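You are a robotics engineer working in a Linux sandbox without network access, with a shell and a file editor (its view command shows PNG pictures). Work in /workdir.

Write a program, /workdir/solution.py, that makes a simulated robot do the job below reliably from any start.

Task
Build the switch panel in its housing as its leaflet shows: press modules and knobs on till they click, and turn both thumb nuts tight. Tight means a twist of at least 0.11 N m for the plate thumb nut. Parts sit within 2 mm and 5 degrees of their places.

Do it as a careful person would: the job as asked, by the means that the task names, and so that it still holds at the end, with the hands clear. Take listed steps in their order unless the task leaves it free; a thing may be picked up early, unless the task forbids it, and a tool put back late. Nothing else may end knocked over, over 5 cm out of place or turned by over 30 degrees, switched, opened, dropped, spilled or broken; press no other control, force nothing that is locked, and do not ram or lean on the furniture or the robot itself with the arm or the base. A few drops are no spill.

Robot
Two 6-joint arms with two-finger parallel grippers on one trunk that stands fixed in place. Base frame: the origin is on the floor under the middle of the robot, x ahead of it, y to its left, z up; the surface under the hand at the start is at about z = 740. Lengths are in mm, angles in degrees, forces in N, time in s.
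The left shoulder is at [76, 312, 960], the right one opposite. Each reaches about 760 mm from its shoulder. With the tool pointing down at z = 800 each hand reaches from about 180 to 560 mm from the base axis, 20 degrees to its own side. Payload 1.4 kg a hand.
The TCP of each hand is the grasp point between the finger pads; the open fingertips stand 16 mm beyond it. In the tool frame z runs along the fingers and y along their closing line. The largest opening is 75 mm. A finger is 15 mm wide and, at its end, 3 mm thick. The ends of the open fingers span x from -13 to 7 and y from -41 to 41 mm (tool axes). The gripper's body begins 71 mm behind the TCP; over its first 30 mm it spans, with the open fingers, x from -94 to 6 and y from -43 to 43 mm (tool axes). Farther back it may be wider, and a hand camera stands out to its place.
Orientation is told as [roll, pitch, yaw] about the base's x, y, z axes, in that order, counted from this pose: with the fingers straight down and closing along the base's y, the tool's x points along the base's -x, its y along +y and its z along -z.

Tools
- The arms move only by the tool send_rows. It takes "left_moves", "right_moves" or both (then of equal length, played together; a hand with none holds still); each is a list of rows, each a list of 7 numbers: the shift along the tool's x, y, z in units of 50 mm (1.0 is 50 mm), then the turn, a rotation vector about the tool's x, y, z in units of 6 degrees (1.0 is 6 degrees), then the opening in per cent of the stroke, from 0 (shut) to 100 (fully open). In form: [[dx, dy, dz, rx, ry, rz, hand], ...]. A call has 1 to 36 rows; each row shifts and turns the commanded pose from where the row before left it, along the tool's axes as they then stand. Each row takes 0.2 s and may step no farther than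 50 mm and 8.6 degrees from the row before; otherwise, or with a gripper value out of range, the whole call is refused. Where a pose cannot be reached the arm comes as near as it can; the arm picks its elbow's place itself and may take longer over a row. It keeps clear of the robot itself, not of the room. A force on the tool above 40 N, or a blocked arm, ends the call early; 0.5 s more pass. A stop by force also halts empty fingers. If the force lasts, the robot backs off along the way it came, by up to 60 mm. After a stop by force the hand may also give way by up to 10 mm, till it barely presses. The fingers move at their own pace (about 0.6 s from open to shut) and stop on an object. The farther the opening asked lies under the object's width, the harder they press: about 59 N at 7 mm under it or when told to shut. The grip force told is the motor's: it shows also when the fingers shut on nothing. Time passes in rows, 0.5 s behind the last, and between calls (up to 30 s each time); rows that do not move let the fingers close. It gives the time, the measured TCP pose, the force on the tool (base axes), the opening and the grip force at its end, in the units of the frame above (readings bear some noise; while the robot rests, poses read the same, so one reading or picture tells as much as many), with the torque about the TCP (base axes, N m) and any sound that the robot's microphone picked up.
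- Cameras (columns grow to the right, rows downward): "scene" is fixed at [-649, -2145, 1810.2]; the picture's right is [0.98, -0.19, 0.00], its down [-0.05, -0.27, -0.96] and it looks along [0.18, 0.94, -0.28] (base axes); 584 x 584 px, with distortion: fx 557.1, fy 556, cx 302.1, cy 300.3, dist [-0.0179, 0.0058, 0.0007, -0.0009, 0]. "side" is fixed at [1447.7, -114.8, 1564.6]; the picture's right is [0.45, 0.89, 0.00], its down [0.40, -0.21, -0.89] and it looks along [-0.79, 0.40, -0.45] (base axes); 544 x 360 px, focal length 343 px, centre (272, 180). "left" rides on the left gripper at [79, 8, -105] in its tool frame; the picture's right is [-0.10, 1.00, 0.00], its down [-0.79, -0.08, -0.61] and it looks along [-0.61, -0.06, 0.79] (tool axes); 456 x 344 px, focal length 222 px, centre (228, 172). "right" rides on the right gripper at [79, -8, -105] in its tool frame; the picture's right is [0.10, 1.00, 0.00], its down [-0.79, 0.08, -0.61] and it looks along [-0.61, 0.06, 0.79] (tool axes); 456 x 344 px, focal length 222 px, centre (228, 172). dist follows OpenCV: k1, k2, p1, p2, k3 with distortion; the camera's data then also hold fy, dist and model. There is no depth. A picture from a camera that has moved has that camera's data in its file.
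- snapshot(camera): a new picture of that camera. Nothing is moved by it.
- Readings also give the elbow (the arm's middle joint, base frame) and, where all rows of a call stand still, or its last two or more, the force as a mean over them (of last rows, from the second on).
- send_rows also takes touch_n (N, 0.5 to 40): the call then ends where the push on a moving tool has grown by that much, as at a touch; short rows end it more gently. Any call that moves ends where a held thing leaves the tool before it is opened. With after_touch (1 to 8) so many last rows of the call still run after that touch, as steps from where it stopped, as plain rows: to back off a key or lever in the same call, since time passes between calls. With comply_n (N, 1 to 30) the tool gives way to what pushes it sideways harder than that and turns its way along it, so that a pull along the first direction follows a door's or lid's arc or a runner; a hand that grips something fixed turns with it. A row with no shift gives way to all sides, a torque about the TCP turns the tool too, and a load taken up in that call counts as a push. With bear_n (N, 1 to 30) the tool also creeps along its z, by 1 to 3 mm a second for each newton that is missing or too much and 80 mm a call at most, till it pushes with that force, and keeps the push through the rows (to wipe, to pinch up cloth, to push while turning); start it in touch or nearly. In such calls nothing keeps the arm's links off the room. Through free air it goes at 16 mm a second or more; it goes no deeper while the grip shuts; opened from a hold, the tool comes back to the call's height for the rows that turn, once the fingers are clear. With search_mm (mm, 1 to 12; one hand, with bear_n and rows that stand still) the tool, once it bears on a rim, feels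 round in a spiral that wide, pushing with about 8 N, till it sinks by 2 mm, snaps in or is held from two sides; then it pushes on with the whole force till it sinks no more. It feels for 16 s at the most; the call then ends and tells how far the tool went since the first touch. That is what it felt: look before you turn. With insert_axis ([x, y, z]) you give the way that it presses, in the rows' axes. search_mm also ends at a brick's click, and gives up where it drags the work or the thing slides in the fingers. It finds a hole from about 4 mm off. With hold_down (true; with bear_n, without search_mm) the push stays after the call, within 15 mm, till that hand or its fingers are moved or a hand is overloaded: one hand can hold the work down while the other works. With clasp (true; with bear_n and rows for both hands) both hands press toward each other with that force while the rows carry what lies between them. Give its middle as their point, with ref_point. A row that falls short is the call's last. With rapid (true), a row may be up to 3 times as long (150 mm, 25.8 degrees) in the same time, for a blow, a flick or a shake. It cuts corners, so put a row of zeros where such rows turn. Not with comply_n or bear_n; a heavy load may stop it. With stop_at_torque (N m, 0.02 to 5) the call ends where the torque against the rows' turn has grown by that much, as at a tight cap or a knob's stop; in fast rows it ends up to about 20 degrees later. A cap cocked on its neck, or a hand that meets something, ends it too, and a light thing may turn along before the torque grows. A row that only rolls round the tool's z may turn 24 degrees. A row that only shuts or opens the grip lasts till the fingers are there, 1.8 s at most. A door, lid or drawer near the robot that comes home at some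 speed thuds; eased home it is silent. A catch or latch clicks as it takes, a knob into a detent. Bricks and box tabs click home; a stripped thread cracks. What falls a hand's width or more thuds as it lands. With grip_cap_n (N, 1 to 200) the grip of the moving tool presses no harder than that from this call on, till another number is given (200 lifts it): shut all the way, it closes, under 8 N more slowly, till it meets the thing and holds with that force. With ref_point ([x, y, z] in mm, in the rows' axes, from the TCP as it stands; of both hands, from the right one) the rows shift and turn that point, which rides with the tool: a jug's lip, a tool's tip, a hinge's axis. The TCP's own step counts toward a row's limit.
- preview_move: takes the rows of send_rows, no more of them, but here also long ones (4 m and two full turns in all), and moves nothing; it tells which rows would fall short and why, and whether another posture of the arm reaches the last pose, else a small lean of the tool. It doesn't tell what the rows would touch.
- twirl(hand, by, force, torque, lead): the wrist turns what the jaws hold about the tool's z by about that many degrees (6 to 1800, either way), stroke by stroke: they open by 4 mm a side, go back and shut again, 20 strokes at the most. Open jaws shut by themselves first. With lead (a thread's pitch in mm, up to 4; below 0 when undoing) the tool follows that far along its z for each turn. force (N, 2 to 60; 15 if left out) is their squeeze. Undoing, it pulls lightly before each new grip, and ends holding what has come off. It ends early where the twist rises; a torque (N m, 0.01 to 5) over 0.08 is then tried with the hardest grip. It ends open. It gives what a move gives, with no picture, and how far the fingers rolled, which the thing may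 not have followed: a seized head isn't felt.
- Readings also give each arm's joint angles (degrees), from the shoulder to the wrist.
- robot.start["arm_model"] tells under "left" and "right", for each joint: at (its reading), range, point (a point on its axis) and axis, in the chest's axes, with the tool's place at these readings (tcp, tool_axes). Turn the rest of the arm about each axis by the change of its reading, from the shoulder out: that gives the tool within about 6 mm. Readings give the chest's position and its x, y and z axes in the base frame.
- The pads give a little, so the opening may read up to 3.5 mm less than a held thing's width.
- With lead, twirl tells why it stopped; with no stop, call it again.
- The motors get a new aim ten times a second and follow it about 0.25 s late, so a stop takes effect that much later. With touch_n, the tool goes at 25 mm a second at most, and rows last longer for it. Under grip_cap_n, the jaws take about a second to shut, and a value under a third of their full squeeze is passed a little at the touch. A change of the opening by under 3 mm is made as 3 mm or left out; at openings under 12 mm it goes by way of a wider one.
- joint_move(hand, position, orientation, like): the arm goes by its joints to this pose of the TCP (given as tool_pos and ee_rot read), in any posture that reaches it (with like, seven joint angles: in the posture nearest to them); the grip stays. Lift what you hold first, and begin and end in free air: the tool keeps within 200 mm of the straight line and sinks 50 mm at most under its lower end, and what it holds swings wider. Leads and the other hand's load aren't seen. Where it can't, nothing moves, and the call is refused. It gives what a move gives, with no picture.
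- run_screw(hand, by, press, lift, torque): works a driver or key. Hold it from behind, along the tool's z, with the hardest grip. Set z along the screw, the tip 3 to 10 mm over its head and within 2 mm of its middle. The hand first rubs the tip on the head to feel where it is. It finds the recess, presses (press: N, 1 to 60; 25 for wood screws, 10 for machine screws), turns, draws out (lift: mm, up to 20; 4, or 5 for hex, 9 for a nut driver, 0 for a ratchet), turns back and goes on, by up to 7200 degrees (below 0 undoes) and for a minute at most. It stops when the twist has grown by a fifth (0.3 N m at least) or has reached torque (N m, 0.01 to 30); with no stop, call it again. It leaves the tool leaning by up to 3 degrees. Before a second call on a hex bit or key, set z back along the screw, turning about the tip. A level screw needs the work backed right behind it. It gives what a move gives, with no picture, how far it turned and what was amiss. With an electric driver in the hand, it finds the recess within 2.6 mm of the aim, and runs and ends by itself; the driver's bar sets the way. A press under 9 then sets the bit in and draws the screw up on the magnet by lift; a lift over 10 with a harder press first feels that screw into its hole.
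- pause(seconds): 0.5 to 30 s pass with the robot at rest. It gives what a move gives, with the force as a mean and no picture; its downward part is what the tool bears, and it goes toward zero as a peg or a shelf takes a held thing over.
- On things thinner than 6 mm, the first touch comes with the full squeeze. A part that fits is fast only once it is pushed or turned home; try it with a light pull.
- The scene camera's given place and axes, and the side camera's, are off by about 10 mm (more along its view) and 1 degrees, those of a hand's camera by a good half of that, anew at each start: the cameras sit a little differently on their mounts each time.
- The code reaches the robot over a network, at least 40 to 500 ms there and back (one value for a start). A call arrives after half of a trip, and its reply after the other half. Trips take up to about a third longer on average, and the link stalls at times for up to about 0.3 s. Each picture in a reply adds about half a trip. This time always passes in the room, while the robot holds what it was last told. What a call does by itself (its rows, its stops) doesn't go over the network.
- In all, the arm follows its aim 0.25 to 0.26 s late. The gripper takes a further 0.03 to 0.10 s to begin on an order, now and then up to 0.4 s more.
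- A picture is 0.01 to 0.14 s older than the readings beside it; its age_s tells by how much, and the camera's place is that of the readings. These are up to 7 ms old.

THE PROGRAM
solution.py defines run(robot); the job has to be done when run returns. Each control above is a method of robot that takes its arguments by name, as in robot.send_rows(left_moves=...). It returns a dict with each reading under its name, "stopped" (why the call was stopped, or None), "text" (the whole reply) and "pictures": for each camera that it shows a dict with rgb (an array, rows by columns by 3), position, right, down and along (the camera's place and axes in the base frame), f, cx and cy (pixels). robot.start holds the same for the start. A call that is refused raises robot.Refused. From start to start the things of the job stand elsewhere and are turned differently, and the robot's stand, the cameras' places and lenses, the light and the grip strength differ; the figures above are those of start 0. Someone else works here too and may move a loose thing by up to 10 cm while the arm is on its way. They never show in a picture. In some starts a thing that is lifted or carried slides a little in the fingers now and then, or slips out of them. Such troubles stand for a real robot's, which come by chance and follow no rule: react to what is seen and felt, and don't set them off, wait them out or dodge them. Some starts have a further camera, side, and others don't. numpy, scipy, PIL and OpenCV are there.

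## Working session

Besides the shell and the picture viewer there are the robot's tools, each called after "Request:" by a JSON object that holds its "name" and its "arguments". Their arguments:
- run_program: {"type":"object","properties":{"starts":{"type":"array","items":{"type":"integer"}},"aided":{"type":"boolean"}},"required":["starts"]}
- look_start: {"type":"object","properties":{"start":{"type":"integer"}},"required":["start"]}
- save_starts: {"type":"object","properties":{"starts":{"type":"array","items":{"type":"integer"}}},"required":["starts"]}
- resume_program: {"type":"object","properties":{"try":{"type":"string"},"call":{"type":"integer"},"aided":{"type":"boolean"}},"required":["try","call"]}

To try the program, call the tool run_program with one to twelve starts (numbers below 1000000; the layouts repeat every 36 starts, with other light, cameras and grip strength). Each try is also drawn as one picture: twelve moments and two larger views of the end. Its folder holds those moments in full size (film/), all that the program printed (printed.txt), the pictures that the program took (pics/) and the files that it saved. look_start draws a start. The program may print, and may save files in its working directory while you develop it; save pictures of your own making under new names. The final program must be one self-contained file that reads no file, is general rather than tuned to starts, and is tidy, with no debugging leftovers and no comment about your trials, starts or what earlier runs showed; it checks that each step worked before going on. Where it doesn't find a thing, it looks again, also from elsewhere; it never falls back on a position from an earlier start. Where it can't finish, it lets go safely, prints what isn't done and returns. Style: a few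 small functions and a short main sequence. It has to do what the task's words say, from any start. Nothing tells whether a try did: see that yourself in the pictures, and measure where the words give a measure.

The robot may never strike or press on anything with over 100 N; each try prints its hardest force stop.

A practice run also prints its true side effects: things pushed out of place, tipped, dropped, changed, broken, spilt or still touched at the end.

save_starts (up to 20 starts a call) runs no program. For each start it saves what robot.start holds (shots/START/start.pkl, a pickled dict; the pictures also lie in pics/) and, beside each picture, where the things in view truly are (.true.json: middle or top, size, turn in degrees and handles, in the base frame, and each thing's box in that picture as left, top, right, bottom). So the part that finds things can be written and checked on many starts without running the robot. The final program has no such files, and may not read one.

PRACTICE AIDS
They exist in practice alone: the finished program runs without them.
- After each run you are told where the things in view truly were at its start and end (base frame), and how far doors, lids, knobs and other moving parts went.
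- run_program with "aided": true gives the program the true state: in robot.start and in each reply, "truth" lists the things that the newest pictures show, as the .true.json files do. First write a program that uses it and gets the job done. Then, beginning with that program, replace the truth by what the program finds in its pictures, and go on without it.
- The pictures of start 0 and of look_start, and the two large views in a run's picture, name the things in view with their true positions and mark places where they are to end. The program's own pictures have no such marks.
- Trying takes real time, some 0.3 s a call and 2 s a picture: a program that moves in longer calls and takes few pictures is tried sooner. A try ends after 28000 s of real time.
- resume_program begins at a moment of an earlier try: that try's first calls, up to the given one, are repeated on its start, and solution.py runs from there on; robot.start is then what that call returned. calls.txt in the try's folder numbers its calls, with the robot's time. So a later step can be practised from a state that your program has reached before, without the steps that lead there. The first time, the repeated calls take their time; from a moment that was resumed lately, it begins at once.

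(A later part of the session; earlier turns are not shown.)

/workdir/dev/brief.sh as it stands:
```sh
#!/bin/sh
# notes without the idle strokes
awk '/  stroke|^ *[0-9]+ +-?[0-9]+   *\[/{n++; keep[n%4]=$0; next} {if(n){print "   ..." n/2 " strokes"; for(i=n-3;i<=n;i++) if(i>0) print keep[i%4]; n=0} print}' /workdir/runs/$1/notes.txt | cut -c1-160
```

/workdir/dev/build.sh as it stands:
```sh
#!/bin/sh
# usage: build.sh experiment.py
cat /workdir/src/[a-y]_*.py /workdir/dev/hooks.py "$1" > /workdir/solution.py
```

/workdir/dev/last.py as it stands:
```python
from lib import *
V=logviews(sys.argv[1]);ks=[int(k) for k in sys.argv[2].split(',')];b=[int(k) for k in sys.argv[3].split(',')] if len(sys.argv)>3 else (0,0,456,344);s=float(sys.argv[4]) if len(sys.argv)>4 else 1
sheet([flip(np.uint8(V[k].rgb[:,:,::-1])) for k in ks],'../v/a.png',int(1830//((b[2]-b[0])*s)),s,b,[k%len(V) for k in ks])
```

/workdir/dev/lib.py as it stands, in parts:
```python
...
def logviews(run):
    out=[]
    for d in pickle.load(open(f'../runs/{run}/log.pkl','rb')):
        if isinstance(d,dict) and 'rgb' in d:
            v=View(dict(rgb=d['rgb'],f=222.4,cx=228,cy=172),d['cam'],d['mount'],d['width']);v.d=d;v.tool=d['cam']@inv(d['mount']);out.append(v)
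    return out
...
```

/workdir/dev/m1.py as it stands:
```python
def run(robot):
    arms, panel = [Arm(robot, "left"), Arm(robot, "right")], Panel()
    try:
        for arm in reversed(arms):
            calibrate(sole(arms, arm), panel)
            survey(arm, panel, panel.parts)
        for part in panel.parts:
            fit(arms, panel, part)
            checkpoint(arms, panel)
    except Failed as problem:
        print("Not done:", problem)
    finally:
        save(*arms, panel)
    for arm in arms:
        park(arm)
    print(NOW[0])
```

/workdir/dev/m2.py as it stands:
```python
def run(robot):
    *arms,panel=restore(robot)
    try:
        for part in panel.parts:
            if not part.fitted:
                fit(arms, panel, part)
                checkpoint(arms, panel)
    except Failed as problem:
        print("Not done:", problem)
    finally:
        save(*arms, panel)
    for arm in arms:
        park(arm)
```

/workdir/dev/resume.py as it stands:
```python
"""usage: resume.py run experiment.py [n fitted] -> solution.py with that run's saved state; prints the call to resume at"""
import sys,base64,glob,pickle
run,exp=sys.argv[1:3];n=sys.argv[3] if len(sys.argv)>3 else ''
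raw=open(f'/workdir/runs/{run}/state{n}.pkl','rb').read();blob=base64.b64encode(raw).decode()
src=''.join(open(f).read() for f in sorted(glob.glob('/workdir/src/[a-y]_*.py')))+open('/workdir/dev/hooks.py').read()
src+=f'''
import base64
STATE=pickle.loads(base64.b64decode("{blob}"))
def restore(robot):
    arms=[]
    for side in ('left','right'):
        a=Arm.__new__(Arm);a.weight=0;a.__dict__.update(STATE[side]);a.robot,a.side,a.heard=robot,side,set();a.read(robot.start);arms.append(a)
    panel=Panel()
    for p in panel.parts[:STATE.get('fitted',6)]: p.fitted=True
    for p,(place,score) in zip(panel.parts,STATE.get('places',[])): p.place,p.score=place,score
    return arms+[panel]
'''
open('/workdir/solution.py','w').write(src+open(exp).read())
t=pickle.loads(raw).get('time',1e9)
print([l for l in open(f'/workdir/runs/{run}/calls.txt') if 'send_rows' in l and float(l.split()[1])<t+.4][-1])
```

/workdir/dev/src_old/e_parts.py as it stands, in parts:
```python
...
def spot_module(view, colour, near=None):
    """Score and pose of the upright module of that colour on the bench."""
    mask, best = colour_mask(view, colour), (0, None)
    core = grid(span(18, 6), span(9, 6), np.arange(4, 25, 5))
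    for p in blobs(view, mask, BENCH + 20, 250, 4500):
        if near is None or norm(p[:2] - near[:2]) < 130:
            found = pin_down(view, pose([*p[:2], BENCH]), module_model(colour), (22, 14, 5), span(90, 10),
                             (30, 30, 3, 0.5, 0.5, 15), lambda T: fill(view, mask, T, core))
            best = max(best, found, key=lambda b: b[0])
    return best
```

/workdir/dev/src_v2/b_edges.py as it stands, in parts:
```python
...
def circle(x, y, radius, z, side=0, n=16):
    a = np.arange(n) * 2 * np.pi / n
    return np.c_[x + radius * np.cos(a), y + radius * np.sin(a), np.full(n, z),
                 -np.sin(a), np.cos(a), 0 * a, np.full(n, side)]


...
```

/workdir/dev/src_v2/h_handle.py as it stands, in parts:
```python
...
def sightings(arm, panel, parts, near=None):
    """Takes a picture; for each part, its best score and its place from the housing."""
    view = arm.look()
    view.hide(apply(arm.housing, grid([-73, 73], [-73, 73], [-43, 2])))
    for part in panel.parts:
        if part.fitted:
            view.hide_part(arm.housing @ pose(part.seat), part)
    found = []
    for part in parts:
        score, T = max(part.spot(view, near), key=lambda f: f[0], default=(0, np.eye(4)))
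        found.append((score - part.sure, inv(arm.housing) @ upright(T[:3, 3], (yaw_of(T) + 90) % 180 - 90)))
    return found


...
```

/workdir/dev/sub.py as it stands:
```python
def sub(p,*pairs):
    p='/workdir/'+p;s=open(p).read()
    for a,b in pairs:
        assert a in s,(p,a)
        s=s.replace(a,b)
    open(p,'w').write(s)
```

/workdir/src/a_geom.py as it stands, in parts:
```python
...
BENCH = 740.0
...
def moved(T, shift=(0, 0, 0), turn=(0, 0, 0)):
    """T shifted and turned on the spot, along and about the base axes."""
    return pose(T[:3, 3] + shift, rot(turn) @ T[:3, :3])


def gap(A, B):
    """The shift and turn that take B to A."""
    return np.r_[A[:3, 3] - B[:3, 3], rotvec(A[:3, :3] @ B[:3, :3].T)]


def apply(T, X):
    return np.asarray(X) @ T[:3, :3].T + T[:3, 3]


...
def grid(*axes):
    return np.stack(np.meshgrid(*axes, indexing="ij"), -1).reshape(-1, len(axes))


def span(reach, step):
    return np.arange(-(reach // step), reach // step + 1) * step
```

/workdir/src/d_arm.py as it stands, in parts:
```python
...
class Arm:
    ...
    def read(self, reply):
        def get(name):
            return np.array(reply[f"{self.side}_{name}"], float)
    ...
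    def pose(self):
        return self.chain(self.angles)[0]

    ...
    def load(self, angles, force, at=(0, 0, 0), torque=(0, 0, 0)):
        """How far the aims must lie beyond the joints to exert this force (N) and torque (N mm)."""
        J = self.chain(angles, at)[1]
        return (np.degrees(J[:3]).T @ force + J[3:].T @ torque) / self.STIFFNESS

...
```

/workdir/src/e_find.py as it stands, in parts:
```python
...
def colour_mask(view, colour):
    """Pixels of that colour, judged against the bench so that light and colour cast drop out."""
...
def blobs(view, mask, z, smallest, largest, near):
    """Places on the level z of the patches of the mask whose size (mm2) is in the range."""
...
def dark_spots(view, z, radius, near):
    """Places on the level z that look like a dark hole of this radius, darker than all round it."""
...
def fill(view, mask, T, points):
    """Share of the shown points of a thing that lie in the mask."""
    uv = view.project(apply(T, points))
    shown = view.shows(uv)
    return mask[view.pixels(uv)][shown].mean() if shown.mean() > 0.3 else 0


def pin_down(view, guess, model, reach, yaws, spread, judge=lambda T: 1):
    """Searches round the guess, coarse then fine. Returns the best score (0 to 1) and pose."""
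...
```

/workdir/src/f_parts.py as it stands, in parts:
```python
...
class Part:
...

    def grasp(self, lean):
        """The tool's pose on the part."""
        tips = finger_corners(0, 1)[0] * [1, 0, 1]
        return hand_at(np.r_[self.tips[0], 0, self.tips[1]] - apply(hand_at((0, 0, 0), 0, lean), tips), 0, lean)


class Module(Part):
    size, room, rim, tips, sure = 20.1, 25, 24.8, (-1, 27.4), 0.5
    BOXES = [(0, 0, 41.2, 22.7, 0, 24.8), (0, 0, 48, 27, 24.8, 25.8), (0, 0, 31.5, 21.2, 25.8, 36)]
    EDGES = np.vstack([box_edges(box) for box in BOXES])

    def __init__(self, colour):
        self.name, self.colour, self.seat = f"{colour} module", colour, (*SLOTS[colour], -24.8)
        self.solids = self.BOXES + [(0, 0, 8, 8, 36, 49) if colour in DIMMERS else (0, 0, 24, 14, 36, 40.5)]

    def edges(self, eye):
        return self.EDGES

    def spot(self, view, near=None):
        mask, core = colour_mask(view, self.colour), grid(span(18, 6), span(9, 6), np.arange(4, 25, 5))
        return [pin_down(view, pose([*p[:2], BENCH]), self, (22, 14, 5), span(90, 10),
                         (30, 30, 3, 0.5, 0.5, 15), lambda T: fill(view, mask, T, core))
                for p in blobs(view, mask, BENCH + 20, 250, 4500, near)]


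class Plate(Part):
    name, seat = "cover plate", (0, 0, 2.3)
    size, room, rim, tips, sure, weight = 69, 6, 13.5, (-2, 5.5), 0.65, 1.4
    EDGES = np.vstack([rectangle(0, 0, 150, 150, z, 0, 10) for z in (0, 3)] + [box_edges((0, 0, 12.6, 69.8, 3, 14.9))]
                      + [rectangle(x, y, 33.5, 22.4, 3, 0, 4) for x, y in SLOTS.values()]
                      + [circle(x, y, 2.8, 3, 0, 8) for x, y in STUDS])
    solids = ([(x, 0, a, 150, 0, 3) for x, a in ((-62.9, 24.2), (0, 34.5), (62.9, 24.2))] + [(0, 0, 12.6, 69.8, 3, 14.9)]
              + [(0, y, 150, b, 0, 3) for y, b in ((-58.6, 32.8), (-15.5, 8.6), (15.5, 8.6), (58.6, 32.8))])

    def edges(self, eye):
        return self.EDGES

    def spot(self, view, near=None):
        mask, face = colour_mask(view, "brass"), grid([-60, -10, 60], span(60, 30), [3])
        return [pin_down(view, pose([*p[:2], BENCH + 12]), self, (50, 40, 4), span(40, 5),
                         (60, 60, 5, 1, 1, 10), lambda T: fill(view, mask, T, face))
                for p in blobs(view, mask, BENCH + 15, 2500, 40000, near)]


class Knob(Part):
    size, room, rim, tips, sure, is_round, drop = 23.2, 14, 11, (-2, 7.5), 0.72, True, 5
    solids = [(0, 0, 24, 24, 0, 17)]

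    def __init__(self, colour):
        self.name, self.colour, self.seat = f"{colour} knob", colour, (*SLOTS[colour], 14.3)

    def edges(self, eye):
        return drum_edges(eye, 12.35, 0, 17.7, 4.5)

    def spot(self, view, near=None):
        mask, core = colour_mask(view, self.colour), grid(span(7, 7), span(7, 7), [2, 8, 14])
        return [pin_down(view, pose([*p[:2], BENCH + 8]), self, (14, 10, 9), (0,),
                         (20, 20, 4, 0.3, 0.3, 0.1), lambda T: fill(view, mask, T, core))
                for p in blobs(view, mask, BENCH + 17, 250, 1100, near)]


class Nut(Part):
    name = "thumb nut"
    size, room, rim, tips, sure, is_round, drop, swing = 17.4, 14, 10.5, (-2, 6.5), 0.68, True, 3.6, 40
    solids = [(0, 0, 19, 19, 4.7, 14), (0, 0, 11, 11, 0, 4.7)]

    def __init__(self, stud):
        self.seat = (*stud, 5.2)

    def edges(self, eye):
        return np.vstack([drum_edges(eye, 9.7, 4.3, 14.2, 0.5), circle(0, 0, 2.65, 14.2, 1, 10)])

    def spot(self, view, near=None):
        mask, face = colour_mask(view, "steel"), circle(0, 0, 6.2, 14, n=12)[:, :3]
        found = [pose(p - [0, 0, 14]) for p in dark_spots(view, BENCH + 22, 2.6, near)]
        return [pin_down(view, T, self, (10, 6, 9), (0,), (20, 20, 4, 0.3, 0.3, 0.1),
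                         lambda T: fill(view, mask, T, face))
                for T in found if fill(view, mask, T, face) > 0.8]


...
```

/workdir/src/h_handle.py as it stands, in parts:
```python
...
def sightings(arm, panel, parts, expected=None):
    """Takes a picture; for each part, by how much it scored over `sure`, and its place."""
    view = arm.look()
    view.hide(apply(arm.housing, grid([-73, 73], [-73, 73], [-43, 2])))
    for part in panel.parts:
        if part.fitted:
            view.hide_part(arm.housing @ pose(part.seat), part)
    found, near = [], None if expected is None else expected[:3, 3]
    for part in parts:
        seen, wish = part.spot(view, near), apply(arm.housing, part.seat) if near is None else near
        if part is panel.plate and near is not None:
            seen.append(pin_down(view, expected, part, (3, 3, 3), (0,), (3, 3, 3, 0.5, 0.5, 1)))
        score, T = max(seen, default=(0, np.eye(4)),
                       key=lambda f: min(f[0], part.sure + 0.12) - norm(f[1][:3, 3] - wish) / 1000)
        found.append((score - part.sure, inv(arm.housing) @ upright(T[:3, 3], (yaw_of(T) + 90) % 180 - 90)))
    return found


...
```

View /workdir/v/a.png

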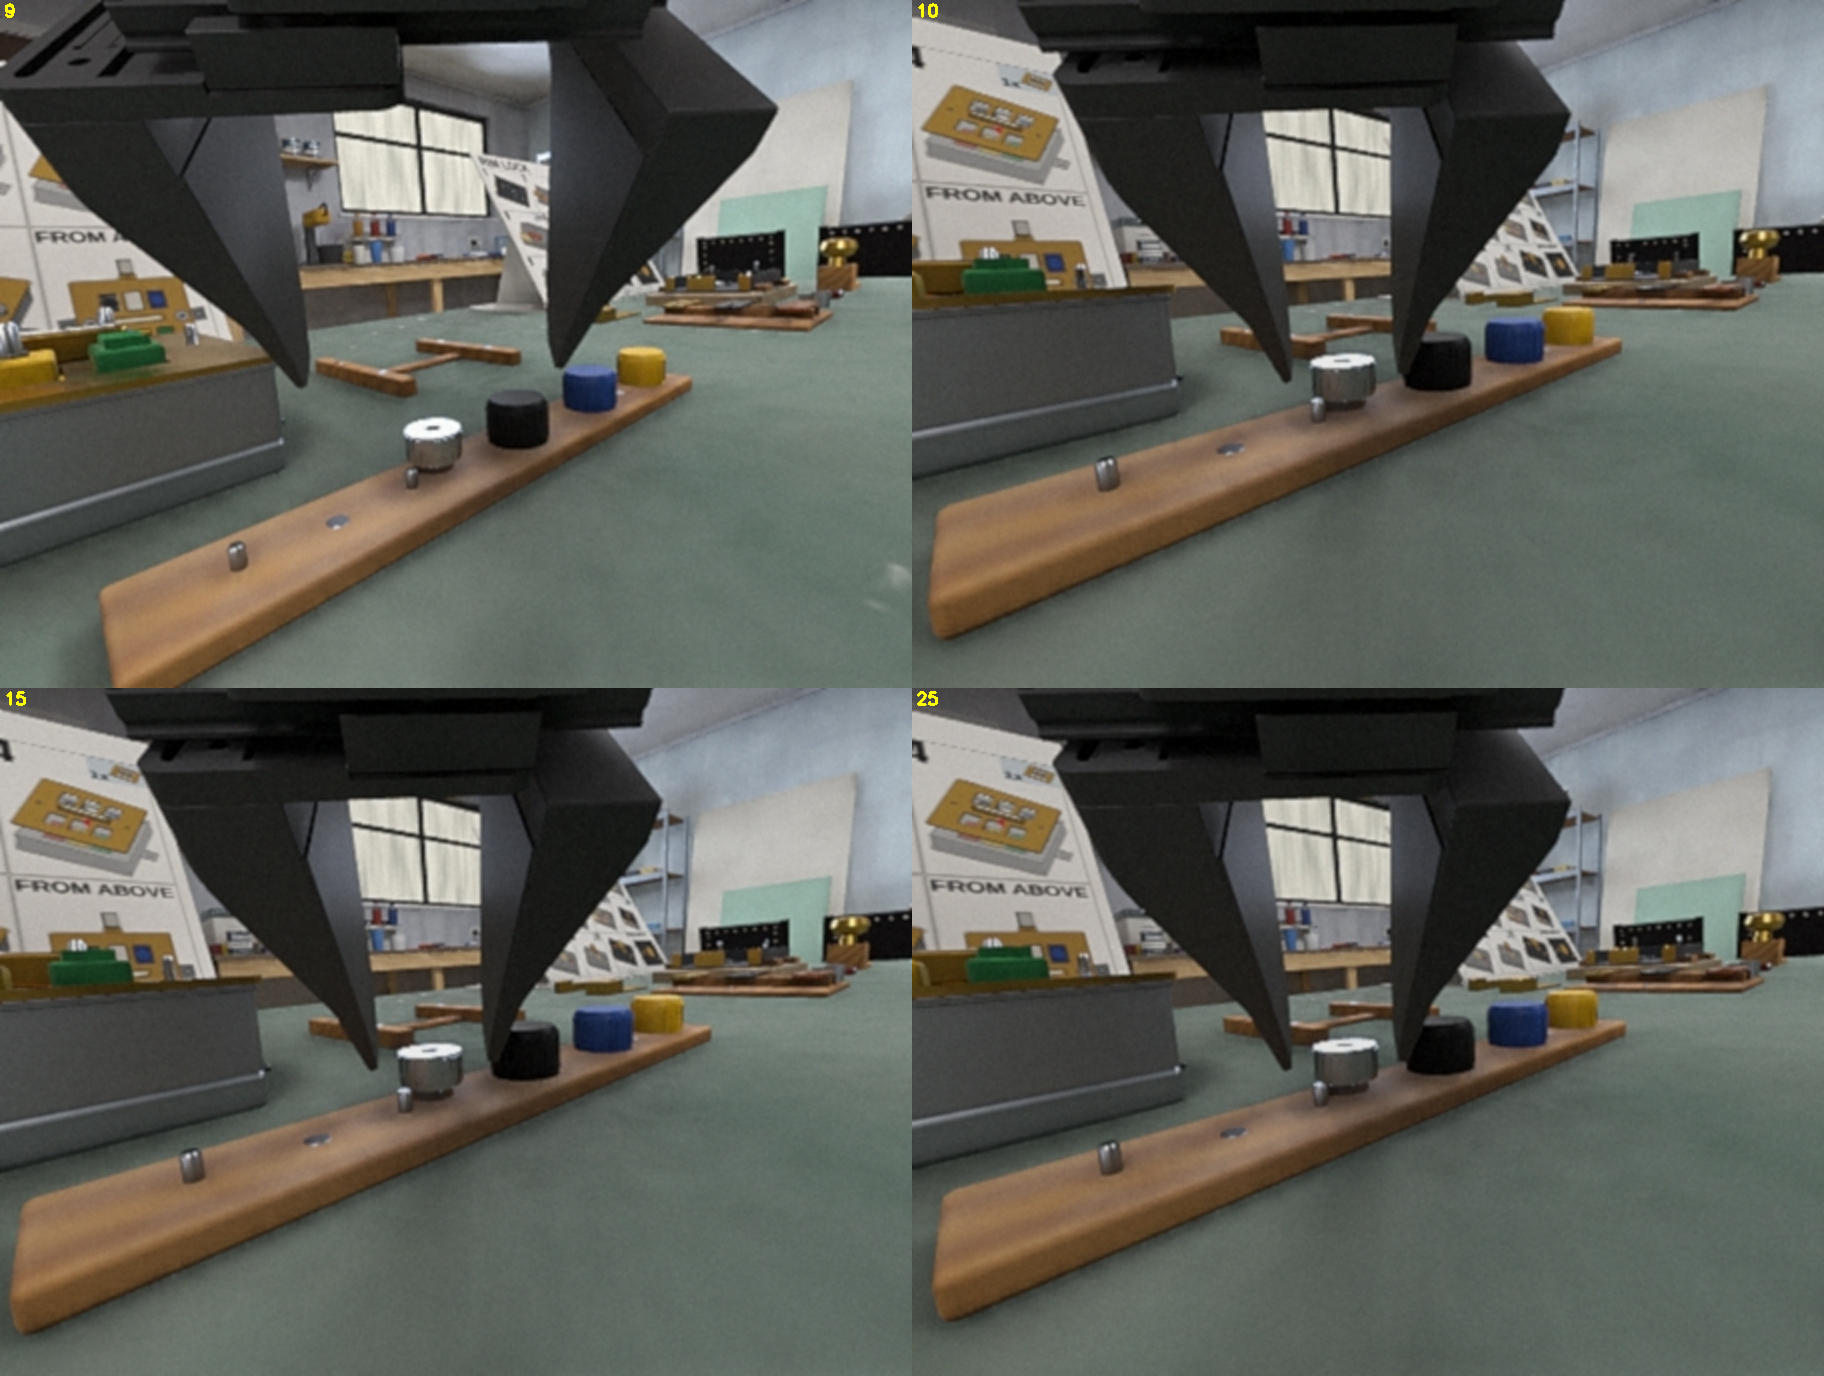

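```bash
cd /workdir/dev; cat > /tmp/e.py <<'EOF'
import sys; sys.path.insert(0,'/workdir/dev')
from sub import sub
sub('src/f_parts.py',
('''    def grasp(self, lean):''','''    def spot(self, view, expected=None):
        """Scores and poses of all that looks like the part; with an expected pose, only near that."""
        mask, near = colour_mask(view, self.colour), None if expected is None else expected[:3, 3]

        def judge(T):
            return fill(view, mask, T, self.core)
        found = [pin_down(view, T, self, *self.hunt, judge) for T in self.guesses(view, mask, near)]
        if expected is not None:
            spread = (3, 3, 2, 0.3, 0.3, 0.1 if self.is_round else 1.5)
            found.append(pin_down(view, expected, self, (3, 3, 3), (0,), spread, judge))
        return found

    def grasp(self, lean):'''),
('''    def spot(self, view, near=None):
        mask, core = colour_mask(view, self.colour), grid(span(18, 6), span(9, 6), np.arange(4, 25, 5))
        return [pin_down(view, pose([*p[:2], BENCH]), self, (22, 14, 5), span(90, 10),
                         (30, 30, 3, 0.5, 0.5, 15), lambda T: fill(view, mask, T, core))
                for p in blobs(view, mask, BENCH + 20, 250, 4500, near)]
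''','''    def guesses(self, view, mask, near):
        return [pose([*p[:2], BENCH]) for p in blobs(view, mask, BENCH + 20, 250, 4500, near)]
'''),
('''    BOXES = [(0, 0, 41.2''','''    core = grid(span(18, 6), span(9, 6), np.arange(4, 25, 5))
    hunt = (22, 14, 5), span(90, 10), (30, 30, 3, 0.5, 0.5, 15)
    BOXES = [(0, 0, 41.2'''),
('''    def spot(self, view, near=None):
        mask, face = colour_mask(view, "brass"), grid([-60, -10, 60], span(60, 30), [3])
        return [pin_down(view, pose([*p[:2], BENCH + 12]), self, (50, 40, 4), span(40, 5),
                         (60, 60, 5, 1, 1, 10), lambda T: fill(view, mask, T, face))
                for p in blobs(view, mask, BENCH + 15, 2500, 40000, near)]
''','''    def guesses(self, view, mask, near):
        return [pose([*p[:2], BENCH + 12]) for p in blobs(view, mask, BENCH + 15, 2500, 40000, near)]
'''),
('''    name, seat = "cover plate", (0, 0, 2.3)
''','''    name, colour, seat = "cover plate", "brass", (0, 0, 2.3)
    core = grid([-60, -10, 60], span(60, 30), [3])
    hunt = (50, 40, 4), span(40, 5), (60, 60, 5, 1, 1, 10)
'''),
('''    def spot(self, view, near=None):
        mask, core = colour_mask(view, self.colour), grid(span(7, 7), span(7, 7), [2, 8, 14])
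        return [pin_down(view, pose([*p[:2], BENCH + 8]), self, (14, 10, 9), (0,),
                         (20, 20, 4, 0.3, 0.3, 0.1), lambda T: fill(view, mask, T, core))
                for p in blobs(view, mask, BENCH + 17, 250, 1100, near)]
''','''    def guesses(self, view, mask, near):
        return [pose([*p[:2], BENCH + 8]) for p in blobs(view, mask, BENCH + 17, 250, 1100, near)]
'''),
('''    solids = [(0, 0, 24, 24, 0, 17)]
''','''    core = grid(span(7, 7), span(7, 7), [2, 8, 14])
    hunt = (14, 10, 9), (0,), (20, 20, 4, 0.3, 0.3, 0.1)
    solids = [(0, 0, 24, 24, 0, 17)]
'''),
('''    name = "thumb nut"
''','''    name, colour = "thumb nut", "steel"
    core = circle(0, 0, 6.2, 14, n=12)[:, :3]
    hunt = (10, 6, 9), (0,), (20, 20, 4, 0.3, 0.3, 0.1)
'''),
('''    def spot(self, view, near=None):
        mask, face = colour_mask(view, "steel"), circle(0, 0, 6.2, 14, n=12)[:, :3]
        found = [pose(p - [0, 0, 14]) for p in dark_spots(view, BENCH + 22, 2.6, near)]
        return [pin_down(view, T, self, (10, 6, 9), (0,), (20, 20, 4, 0.3, 0.3, 0.1),
                         lambda T: fill(view, mask, T, face))
                for T in found if fill(view, mask, T, face) > 0.8]
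''','''    def guesses(self, view, mask, near):
        found = [pose(p - [0, 0, 14]) for p in dark_spots(view, BENCH + 22, 2.6, near)]
        return [T for T in found if fill(view, mask, T, self.core) > 0.8]
'''))
sub('src/h_handle.py',
('''    found, near = [], None if expected is None else expected[:3, 3]
    for part in parts:
        seen, wish = part.spot(view, near), apply(arm.housing, part.seat) if near is None else near
        if part is panel.plate and near is not None:
            seen.append(pin_down(view, expected, part, (3, 3, 3), (0,), (3, 3, 3, 0.5, 0.5, 1)))
        score, T = max(seen, default=(0, np.eye(4)),
''','''    found = []
    for part in parts:
        wish = apply(arm.housing, part.seat) if expected is None else expected[:3, 3]
        score, T = max(part.spot(view, expected), default=(0, np.eye(4)),
'''))
EOF
python /tmp/e.py
cat > k10.py <<'EOF'
from lib import *
V=logviews('029_start169');n=Nut((0,-60))
for a,b in ((9,10),(14,15),(19,20),(24,25),(29,30)):
    s,T=max(n.spot(V[a]),key=lambda f:f[0]-norm(f[1][:2,3]-[481,-22])/300)
    print(round(s,2),T[:3,3],[(round(s,2),gap(U,T)[:3]) for s,U in n.spot(V[b],T)])
    for d in ((8,0),(0,8),(15,15),(-30,0),(0,30),(-20,-38)):
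        s,U=n.spot(V[b],moved(T,(*d,0)))[-1];print('      ',d,round(s,2),gap(U,T)[:3])
print(open('../runs/028_start169/notes.txt').read()[:900])
V=logviews('028_start169');p=Plate()
for k in range(2,5):
    f=p.spot(V[k]);print(k,[(round(s,2),U[:3,3]) for s,U in f])
    if k==2: T=max(f,key=lambda f:f[0])[1]
    s,T=p.spot(V[k],T)[-1];print('  tracked',s,T[:3,3],pin_down(V[k],T,p,(3,3,3),(0,),(3,3,3,.5,.5,1))[0])
EOF
python k10.py
```

```text
0.98 [480.65 -24.99 751.27] [(np.float64(1.0), array([-1.58, -0.06, -0.08]))]
       (8, 0) 0.98 [-0.87 -0.61 -0.27]
       (0, 8) 0.55 [-3.07  1.15 -2.35]
       (15, 15) 0 [15. 15.  0.]
       (-30, 0) 0 [-30.   0.   0.]
       (0, 30) 0 [ 0. 30.  0.]
       (-20, -38) 0 [-20. -38.   0.]
0.95 [480.1  -25.35 751.44] [(np.float64(0.96), array([-0.08,  0.24, -0.37]))]
       (8, 0) 0.96 [ 0.56 -0.26 -0.53]
       (0, 8) 0.66 [-3.63  5.69  0.84]
       (15, 15) 0 [15. 15.  0.]
       (-30, 0) 0.19 [-31.96  -4.19   6.57]
       (0, 30) 0 [ 0. 30.  0.]
       (-20, -38) 0.07 [-26.95 -42.52  -4.33]
0.93 [479.75 -24.64 751.78] [(np.float64(0.96), array([-0.13, -0.61, -0.85]))]
       (8, 0) 0.98 [ 0.51 -1.11 -1.02]
       (0, 8) 0.98 [-0.62 -0.21 -0.72]
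       (15, 15) 0 [15. 15.  0.]
       (-30, 0) 0.24 [-30.38   4.56  -5.96]
       (0, 30) 0 [ 0. 30.  0.]
       (-20, -38) 0.1 [-15.43 -35.91   0.71]
0.93 [480.52 -25.34 751.27] [(np.float64(0.59), array([-20.07,  17.62,   4.08])), (np.float64(0.98), array([-1.23,  0.31, -0.38]))]
       (8, 0) 0.96 [-0.5  -0.26 -0.56]
       (0, 8) 0.48 [-3.47  2.18 -2.61]
       (15, 15) 0 [15. 15.  0.]
       (-30, 0) 0.24 [-30.82   5.27  -6.34]
       (0, 30) 0 [ 0. 30.  0.]
       (-20, -38) 0 [-20. -38.   0.]
0.88 [479.36 -24.91 751.65] [(np.float64(0.95), array([-0.08,  0.06, -0.61]))]
       (8, 0) 0.98 [ 0.71 -0.55 -0.81]
       (0, 8) 0.95 [-0.65  0.53 -0.47]
       (15, 15) 0.09 [11.18 11.86 -3.11]
       (-30, 0) 0.3 [-32.87  -2.94   6.84]
       (0, 30) 0 [ 0. 30.  0.]
       (-20, -38) 0.08 [-27.93 -40.07  -4.07]
   0  -1 ===== cover plate
 447   0 rehearse 0.77 [0.8 -1.1 1.2 -0.1 -0. -0.1] [-0.1 0.5 1.3 -0.2 -0.3 -0. ]
 447   1 rehearse 0.79 [0. -0. 0. -0.1 -0. -0. ] [-0.1 0.5 1.3 -0.2 -0.3 -0. ]
 454   2 spot 65 0.20 [1.7 -0. 1.8 0.1 0. -0.1]
 461   3 spot 30 0.10 [0.3 -2.5 -1.4 -0. 0. -0.2]
 472   3 down 1 [-0.7 0.2 -0.2 0.1 0.2 -0.3] lean 53
 472   4 spot 0 0.15 [-0.3 -0.4 -0.6 -0. 0. -0.1]
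 472   4 settle 0
 474   4 shut right 69.40
 481   5 measure 0.89 [-0.2 0.2 0.1 -0.3 -0.3 0.1] off [-2.9 -7.7 18.8 -1.4 1.3 0. ]
 488   6 measure 0.84 [0.2 0. 0.1 -0. -0.1 0. ] off [1.3 1.6 18.2 0.3 -0. 0.4]
 501   6 settled 0.50 0.00 3 8 [0.8 0.2 15.8 0.2 -0.1 -0. ]
 503   6  landed [-0.7 -1.1 -5.5 -0.1 0.3 -0. ]
 504   6  stir 0 [-1.5 -1.1 -12.7 -0.1 0.6 0. ]
 506   6  press 5 [-0.2 -1.3 1.5 0.2 -0.4 0. ] [12.3 11.9 -2.1] set()
 507   6  press 8 [-1. -1.2 0.6 0.1 -0.3 0.1] [5.7 3.8 -0.1] set()
 513   6 p
2 [(np.float64(0.85), array([ 638.48, -124.87,  754.18]))]
  tracked 0.8407643312101911 [ 638.5  -124.87  754.18] 0.8535031847133758
3 [(np.float64(0.55), array([ 638.82, -127.34,  752.79]))]
  tracked 0.55119825708061 [ 638.83 -127.34  752.79] 0.7516339869281046
4 []
  tracked 0.6807403123192597 [ 638.5  -127.7   752.17] 0.8120300751879699
```

```bash
cd /workdir/dev; cat > /tmp/e.py <<'EOF'
import sys; sys.path.insert(0,'/workdir/dev')
from sub import sub
sub('src/f_parts.py',
('''(0,), spread, judge))''','''(0,), spread, lambda T: min(judge(T) / 0.7, 1)))'''))
EOF
python /tmp/e.py; python k10.py | grep -v '^ *[0-9]* *-\?[0-9]* [a-z= ]' | head -50; python resume.py 029_start169 m2.py 8
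```

```text
0.98 [480.65 -24.99 751.27] [(np.float64(1.0), array([-1.58, -0.06, -0.08]))]
0.95 [480.1  -25.35 751.44] [(np.float64(0.96), array([-0.08,  0.24, -0.37]))]
0.93 [479.75 -24.64 751.78] [(np.float64(0.96), array([-0.13, -0.61, -0.85]))]
0.93 [480.52 -25.34 751.27] [(np.float64(0.59), array([-20.07,  17.62,   4.08])), (np.float64(0.98), array([-1.23,  0.31, -0.38]))]
0.88 [479.36 -24.91 751.65] [(np.float64(0.95), array([-0.08,  0.06, -0.61]))]
2 [(np.float64(0.85), array([ 638.48, -124.87,  754.18]))]
3 [(np.float64(0.55), array([ 638.82, -127.34,  752.79]))]
4 []
609 1231.0 s send_rows
```

Request:
{"name": "resume_program", "arguments": {"try": "029_start169", "call": 609}}

```text
start 169: the program ran to its end; ended at 1966 s after 357 calls; force stops 0; side effects: none; picture: runs/030_start169/film.png
truly, at the start (base frame, mm): brass cover plate middle [640.0, -135.0, 760.0], turned -90.0 degrees; blue dimmer module middle [480.0, 115.0, 764.0], turned -67.0 degrees; red switch module middle [599.0, 391.0, 760.0], turned -71.0 degrees; green switch module middle [472.0, 266.0, 760.0], turned -69.0 degrees; plate thumb nut middle [475.0, 30.0, 755.0], turned -93.0 degrees; plate thumb nut middle [481.0, -22.0, 755.0], turned -87.0 degrees; black dimmer knob middle [475.0, -60.0, 756.0], turned -90.0 degrees; blue dimmer knob middle [475.0, -112.0, 756.0], turned -90.0 degrees; yellow dimmer knob middle [475.0, -164.0, 756.0], turned -90.0 degrees; copper lock lever middle [465.0, -480.0, 757.0], turned -90.0 degrees; black lock lever middle [520.0, -480.0, 757.0], turned -90.0 degrees; brass lock lever middle [575.0, -480.0, 757.0], turned -90.0 degrees; water pipe leaflet middle [470.0, 746.0, 873.0], turned -180.0 degrees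; dead bolt middle [650.0, -455.0, 748.0], turned -90.0 degrees
truly, at the end (base frame, mm): brass cover plate middle [610.0, 80.0, 792.0], turned -90.0 degrees; black dimmer module middle [644.0, 111.0, 783.0], turned -90.0 degrees; white switch module middle [644.0, 80.0, 779.0], turned -90.0 degrees; blue dimmer module middle [644.0, 49.0, 783.0], turned -90.0 degrees; red switch module middle [576.0, 111.0, 779.0], turned -90.0 degrees; yellow dimmer module middle [576.0, 80.0, 783.0], turned -90.0 degrees; green switch module middle [576.0, 49.0, 779.0], turned -90.0 degrees; plate thumb nut middle [610.0, 140.0, 794.0], turned -104.0 degrees; plate thumb nut middle [610.0, 20.0, 794.0], turned -91.0 degrees; black dimmer knob middle [644.0, 111.0, 806.0], turned -67.0 degrees; blue dimmer knob middle [644.0, 49.0, 806.0], turned -68.0 degrees; yellow dimmer knob middle [576.0, 80.0, 806.0], turned -64.0 degrees; copper lock lever middle [465.0, -480.0, 757.0], turned -90.0 degrees; brass lock lever middle [575.0, -480.0, 757.0], turned -90.0 degrees; dead bolt middle [650.0, -455.0, 748.0], turned -90.0 degrees
```

```bash
cd /workdir; ls runs | tail -3; sh dev/brief.sh $(ls runs | tail -1)
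```

```text
028_start169
029_start169
030_start169
   0  -1 ===== thumb nut
1235   0 spot 65 0.17 [6.3 -53.2 3.7 0. 0.1 1.1]
1240   1 spot 65 0.25 [0.5 -1.7 -0.3 -0.1 0. -37.6]
1242   2 spot 30 0.21 [-0.6 -0.4 -0.2 -0. 0. -0.1]
1248   2 down 1 [-1.7 -0.3 1. 0.1 0.7 -0.4] lean 44
1251   3 spot 0 0.28 [0.1 -0.3 -0.5 -0. 0. -0.1]
1251   3 settle 0
1254   3 shut left 17.80
1259   4 measure 0.85 [0.4 -0.4 -0.1 0. 0. 0. ] 0.74 [-1.3 -0.3 0.6 -0.3 -0.2 -0. ] off [-1.8 7.4 21.5 0. 1. 0.7]
1263   5 measure 0.85 [-0.1 0. 0.1 -0.1 -0. 0. ] 0.74 [1.1 0. -0.2 -0.4 -0.2 0. ] off [0.1 -1.1 17.3 -0.9 0. -0.5]
1267   5 settled 0.00 0.00 1 2 [0.8 0.1 14.5 -0.9 -0.1 0.3]
1268   5  landed [-0.1 0.1 1.3 -0.9 0.2 0.3]
1270   5  peck [-2.4 -0.1 -7.1 -0.9 0.9 0.2]
1270   6 measure 0 [0. 0. 0. 0. 0. 0.] 0.76 [0.2 0.6 -0.9 -0.4 -0.1 0.2] off [-2. -0.8 4.5 -0.9 0.9 0.2]
1270   6  axis 0.87 3.87
   ...25 strokes
1751   6  stroke 37 16.80 [-1.1 -0.8 0.1 -0.2 0.1 0.4] [1.6 0.9 1.1] [0.2 -0.3 -0.1]
1752   6   [1.3 1.1 1.6 2.3]
1773   6  stroke 37 16.90 [-2.3 1.6 -2.9 0.1 1. 1.2] [1.6 0.9 1.1] [0.3 -0.3 -0.2]
1774   6   [1.7 1.5 1.7 4.4]
1789   6  tight [1.6 2.3 1.7 1.5 1.7 4.4 1.9 4. ]
1795   7 is_down 0.96 0.69 [0.9 0.3 1.8 -0.5 -0.3 0.1]
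1795   7  axis 0.38 -0.62
1801   7 ===== yellow knob
1805   8 spot 65 0.21 [-1.3 -2. 4.5 0.3 0.5 -47.2]
1807   9 spot 30 0.26 [-0.5 0.2 0.8 -0. 0. -0.2]
1813   9 down 1 [1.3 -0. 3.4 0.6 -0.1 -0.2] lean 38
1816  10 spot 0 0.24 [-0.4 -0.4 -0.4 -0. 0. -0. ]
1816  10 settle 0
1819  10 shut left 22.80
1825  11 measure 0.85 [-0.2 0.4 0.3 -0. -0.1 0. ] 0.84 [-0.1 -1.4 -2.9 -0.4 -0.3 -0.2] off [0.2 6.2 27.5 0.1 -0.4 0.5]
1829  12 measure 0.85 [-0. 0.1 -0.1 -0. 0. -0. ] 0.81 [0.1 1. -0.4 -0.4 -0.2 0.2] off [2. -0.1 17.7 -0.4 -0.2 -0. ]
1829  12 settled 0.00 0.00 1 0 [2. -0.1 17.7 -0.4 -0.2 -0. ]
1831  12  landed [-0.4 -0. -0.4 -0.4 0.5 -0. ]
1832  12  peck [-2.7 0. -8.5 -0.4 1.3 -0. ]
1832  13 measure 0.82 [0.6 -0.2 -0.3 0. 0. -0. ] 0.76 [-0.7 0.5 -0.7 -0.2 -0.1 -0. ] off [-1.2 0. 2.9 -0.6 1.1 -0. ]
1832  13  axis 0.00 2.39
1835  13  press 8 [-0.8 0.7 2.5 -0.1 -0.2 0.1] [8.4 -2.5 2.3] set()
1836  13  press 13 [-1.7 0.2 0.6 -0.1 -0.2 0.1] [7.1 -2.9 5.9] set()
1838  13  press 18 [-4.1 0.1 -1.6 -0.1 -0.1 -0. ] [5.5 -2.7 11. ] set()
   ...0.5 strokes
1839  13   ['heard: snap']
1839  13  press 23 [-5.6 -0.7 -3.9 -0. 0. -0.1] [3.4 -0.1 13. ] {'snap'}
1844  13 pressed -3.91 [-0.7 0.2 1.6 -0. -1. 0. ] {'snap'}
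1849  13 ===== blue knob
1854  14 spot 65 0.23 [0.5 -3.2 5.6 0.4 0.2 0.8]
1856  15 spot 30 0.28 [-0.9 -0.7 0.2 -0. 0. -0. ]
1862  15 down 1 [-1.1 1.5 1.1 0.4 0.6 -0. ] lean 41
1865  16 spot 0 0.13 [-0.2 0.2 0.4 0. -0. 0. ]
1865  16 settle 0
1868  16 shut left 22.90
1874  17 measure 0.91 [-0.1 0.3 -0. -0. -0. 0. ] 0.75 [-1.5 -0.6 0.8 -0.2 -0.2 0.1] off [0.8 7.2 26.7 -0.5 -0.4 0.9]
1888  18 measure 0.94 [0.1 -0.1 -0.1 -0. -0. -0. ] 0.80 [1. 0.4 1.5 -0.3 -0.3 0. ] off [0.6 -0.7 15.3 0.1 -0.3 -0.6]
1891  18 settled 0.00 0.00 7 2 [0.6 -0.1 15.1 -0.2 -0.4 0.3]
1893  18  landed [0.8 -0.1 2.4 -0.2 -0.4 0.3]
1894  18  peck [-1.1 -0.1 -9.8 -0.2 0.4 0.3]
1894  19 measure 0.84 [-0. 0. 0.1 -0. 0. -0. ] 0.61 [-1.1 0.8 -2. -0.2 -0.1 -0.2] off [0.5 -0.3 3.7 -0.3 0.1 0.3]
1894  19  axis 0.27 3.89
1897  19  press 8 [0.2 0.3 -0.4 0. -0.1 -0. ] [8.5 -5.2 4.4] set()
1898  19  press 13 [-1. 0.4 -2.6 0.1 0.1 -0.1] [5.9 -2.8 8.1] set()
   ...0.5 strokes
1900  19   ['heard: snap']
1900  19  press 18 [-3.3 0.4 -6.1 0.1 0.5 -0.1] [6.1 -2.5 13.1] {'snap'}
1905  19 pressed -6.14 [0. 0.4 -0.3 0.1 -0.4 -0.1] {'snap'}
1910  19 ===== black knob
1914  20 spot 65 0.23 [2. -2.8 4. 0.2 0.4 -40.1]
1916  21 spot 30 0.28 [-1.1 0.7 -0.2 -0. 0. -0.1]
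1922  21 down 1 [-0.6 0.4 -0.7 0.3 0.1 0. ] lean 38
1922  22 spot 0 0.21 [-1.6 -1.4 -0. -0. 0. -0. ]
1924  22 settle 1
1926  22 shut left 22.80
1932  23 measure 1.00 [0.4 -0.2 -0. -0. 0. -0. ] 0.69 [-0.4 -0.2 -3. -0.3 -0.6 -0.2] off [2. 7. 30.8 -0.2 -0.2 0.8]
1940  24 measure 0.94 [0.3 -0.1 -0. -0. 0. -0. ] 0.74 [0.4 0.7 0.7 -0.4 -0.5 -0. ] off [1.1 -2. 16.1 -0.8 -0.3 -0.5]
1942  24 settled 0.00 0.00 3 1 [1.1 -0.2 15.9 -0.4 -0.2 -0.1]
1943  24  landed [-0.7 -0.2 -2.8 -0.4 0.5 -0.1]
1944  24  peck [-0.6 -0.2 -10.3 -0.4 0.8 -0.1]
1944  25 measure 0.79 [-0. 0.1 -0.1 -0. 0. 0. ] 0.68 [-0.4 -0.1 -0.9 -0.3 -0.4 0. ] off [-0.1 0.1 1.8 -0.5 0.7 -0.1]
1944  25  axis 0.13 1.79
1947  25  press 8 [0.6 0.1 2.1 0.1 0.2 0.1] [11.7 -3.2 2.5] set()
1948  25  press 13 [-0.5 -0.1 0.1 0.1 0.1 0.1] [9.7 -2.8 6.7] set()
1950  25  press 18 [-2.9 -0.4 -2.5 0.1 0.7 0. ] [2.2 0.3 9.5] set()
   ...0.5 strokes
1952  25   ['heard: snap']
1952  25  press 23 [-4.3 -0.9 -5.1 0.1 1. 0. ] [5.6 -0.8 15.2] {'snap'}
1956  25 pressed -5.11 [0.4 0.1 1.1 0.1 -0.2 0.1] {'snap'}
```

```bash
cd /workdir; ls shots | tr '\n' ' '; python - <<'EOF'
import glob,json,collections
c=collections.Counter();ex=None
for f in sorted(glob.glob('shots/*/**/*.true.json',recursive=True)):
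    d=json.load(open(f))
    L=d if isinstance(d,list) else d.get('things',d)
    for t in L:
        if isinstance(t,dict) and ('knob' in t['name'] and 'dimmer' in t['name'] or 'housing' in t['name'] or 'thumb nut' in t['name']):
            c[(t['name'],round(t.get('yaw',0)))]+=1
            if 'knob' in t['name']: ex=t
print(c);print(ex)
EOF
cd dev; python last.py 030_start169 8,9,14,15,20,21 150,120,330,260 3
```

```text
0 1 10 11 12 13 14 15 16 17 18 19 2 20 21 22 23 24 25 26 27 28 29 3 30 31 32 33 34 35 4 5 6 7 8 9 Counter({('plate thumb nut', -90): 140, ('blue dimmer knob', -90): 120, ('yellow dimmer knob', -90): 112, ('black dimmer knob', -90): 104, ('plate thumb nut', -93): 24, ('plate thumb nut', -88): 20, ('plate thumb nut', -87): 20, ('plate thumb nut', -91): 12, ('plate thumb nut', -94): 12, ('yellow dimmer knob', -89): 8, ('blue dimmer knob', -87): 8, ('plate thumb nut', -83): 8, ('plate thumb nut', -97): 8, ('black dimmer knob', -91): 8, ('blue dimmer knob', -92): 8, ('black dimmer knob', -89): 8, ('plate thumb nut', -89): 8, ('plate thumb nut', -85): 4, ('black dimmer knob', -87): 4, ('blue dimmer knob', -85): 4, ('plate thumb nut', -106): 4, ('yellow dimmer knob', -85): 4, ('plate thumb nut', -99): 4, ('yellow dimmer knob', -87): 4, ('plate thumb nut', -102): 4, ('plate thumb nut', -86): 4, ('plate thumb nut', -95): 4, ('black dimmer knob', -84): 4, ('plate thumb nut', -77): 4, ('black dimmer knob', -96): 4, ('black dimmer knob', -86): 4, ('black dimmer knob', -92): 4, ('black dimmer knob', -94): 4, ('blue dimmer knob', -82): 4, ('yellow dimmer knob', -88): 4, ('yellow dimmer knob', -91): 4, ('plate thumb nut', -82): 4, ('plate thumb nut', -81): 4, ('yellow dimmer knob', -82): 4, ('yellow dimmer knob', -95): 4})
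{'name': 'yellow dimmer knob', 'centre': [429.0, -228.0, 756.0], 'size': [24.0, 24.0, 17.0], 'yaw': -95.0, 'tilt': 0, 'foot_top_z': [748.0, 765.0]}
```

View /workdir/v/a.png

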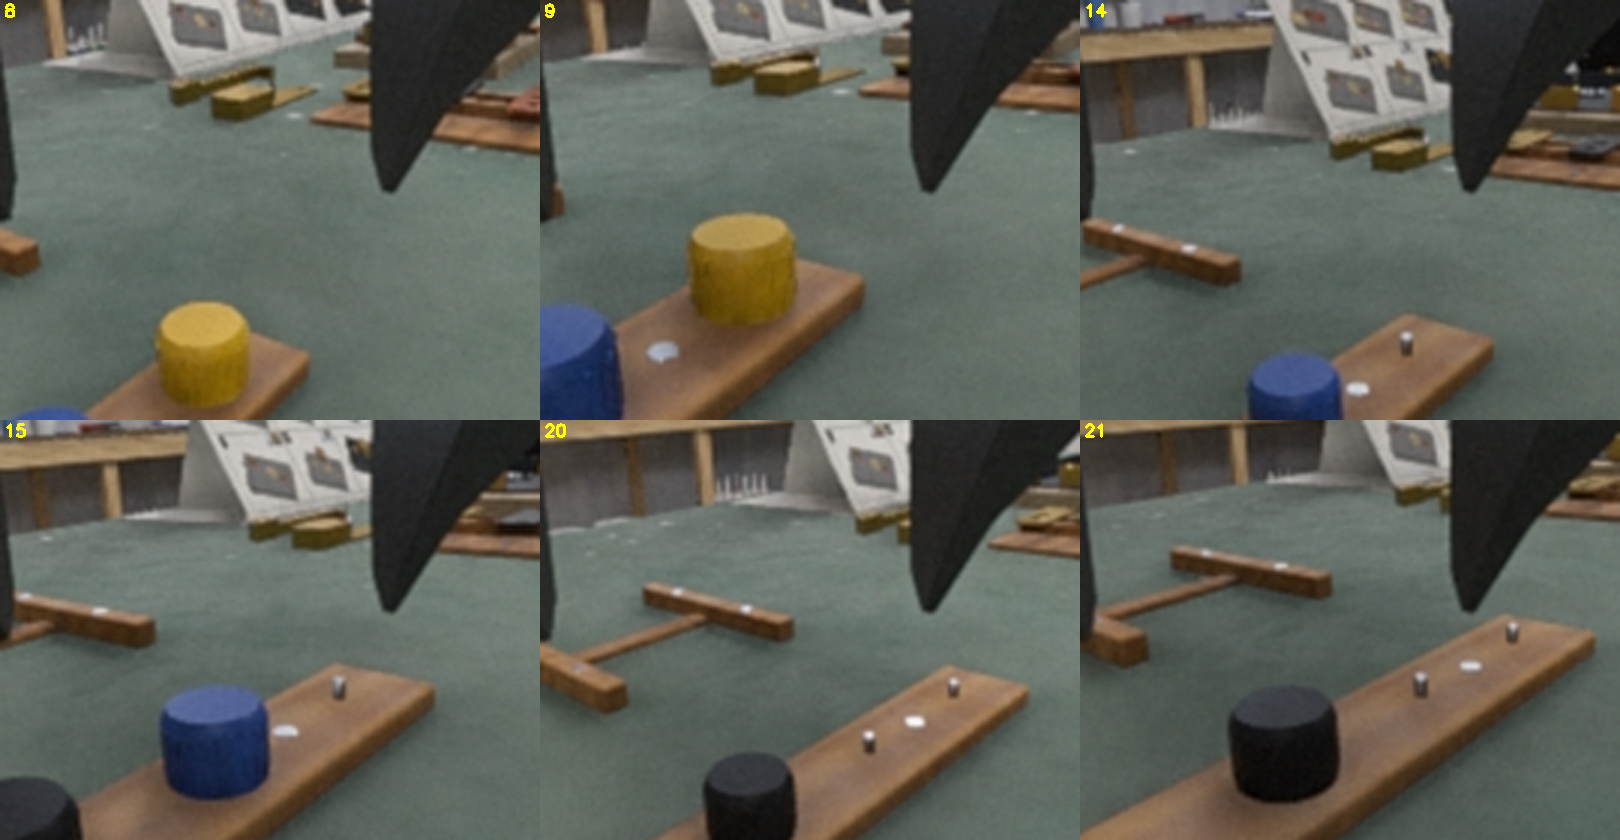

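View /workdir/runs/030_start169/film.png

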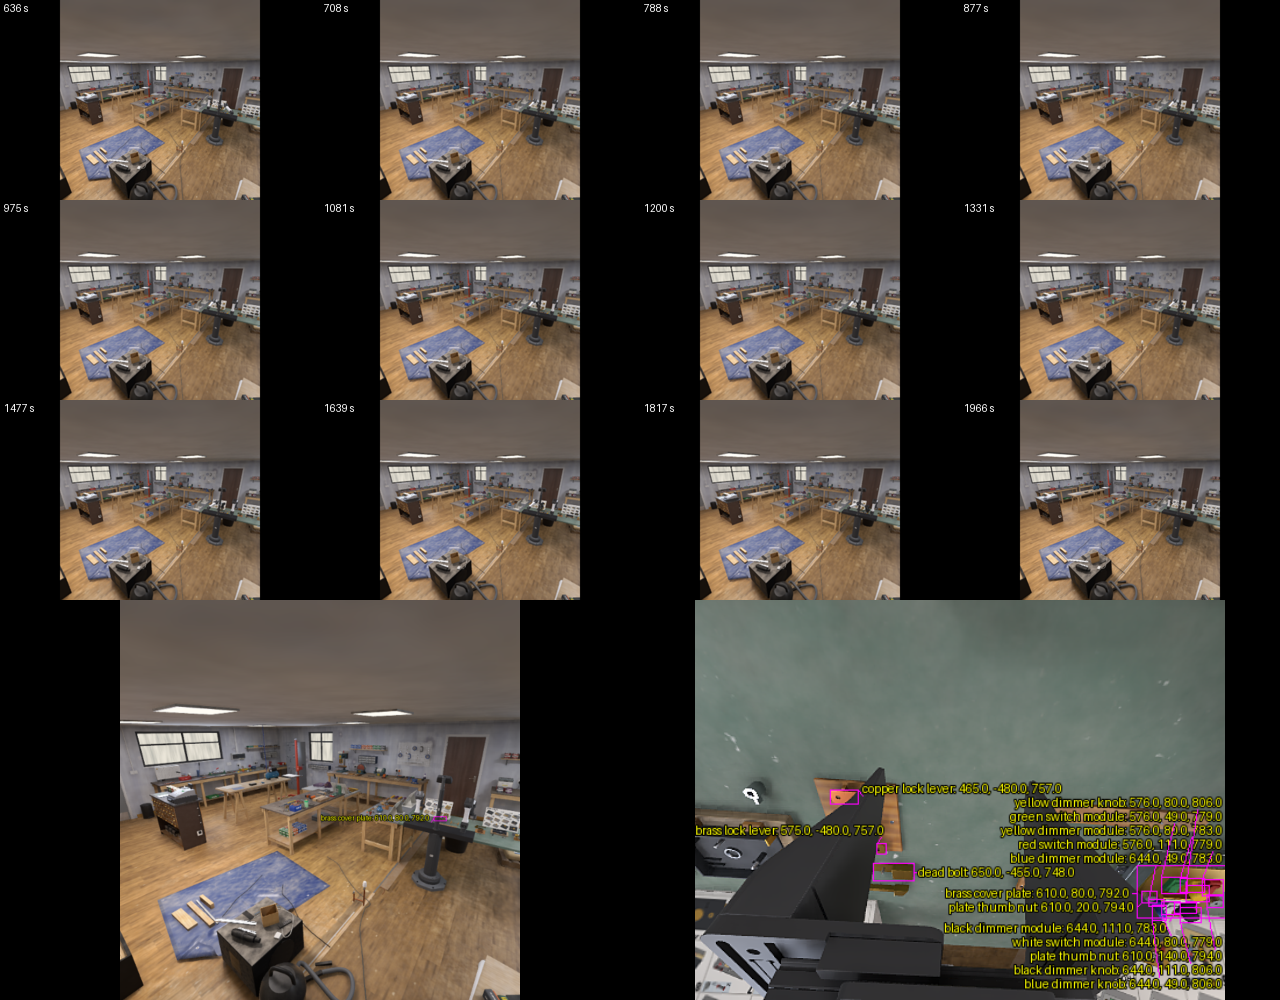

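```bash
cd /workdir; sh dev/build.sh dev/m1.py
```

```text
(no output)
```

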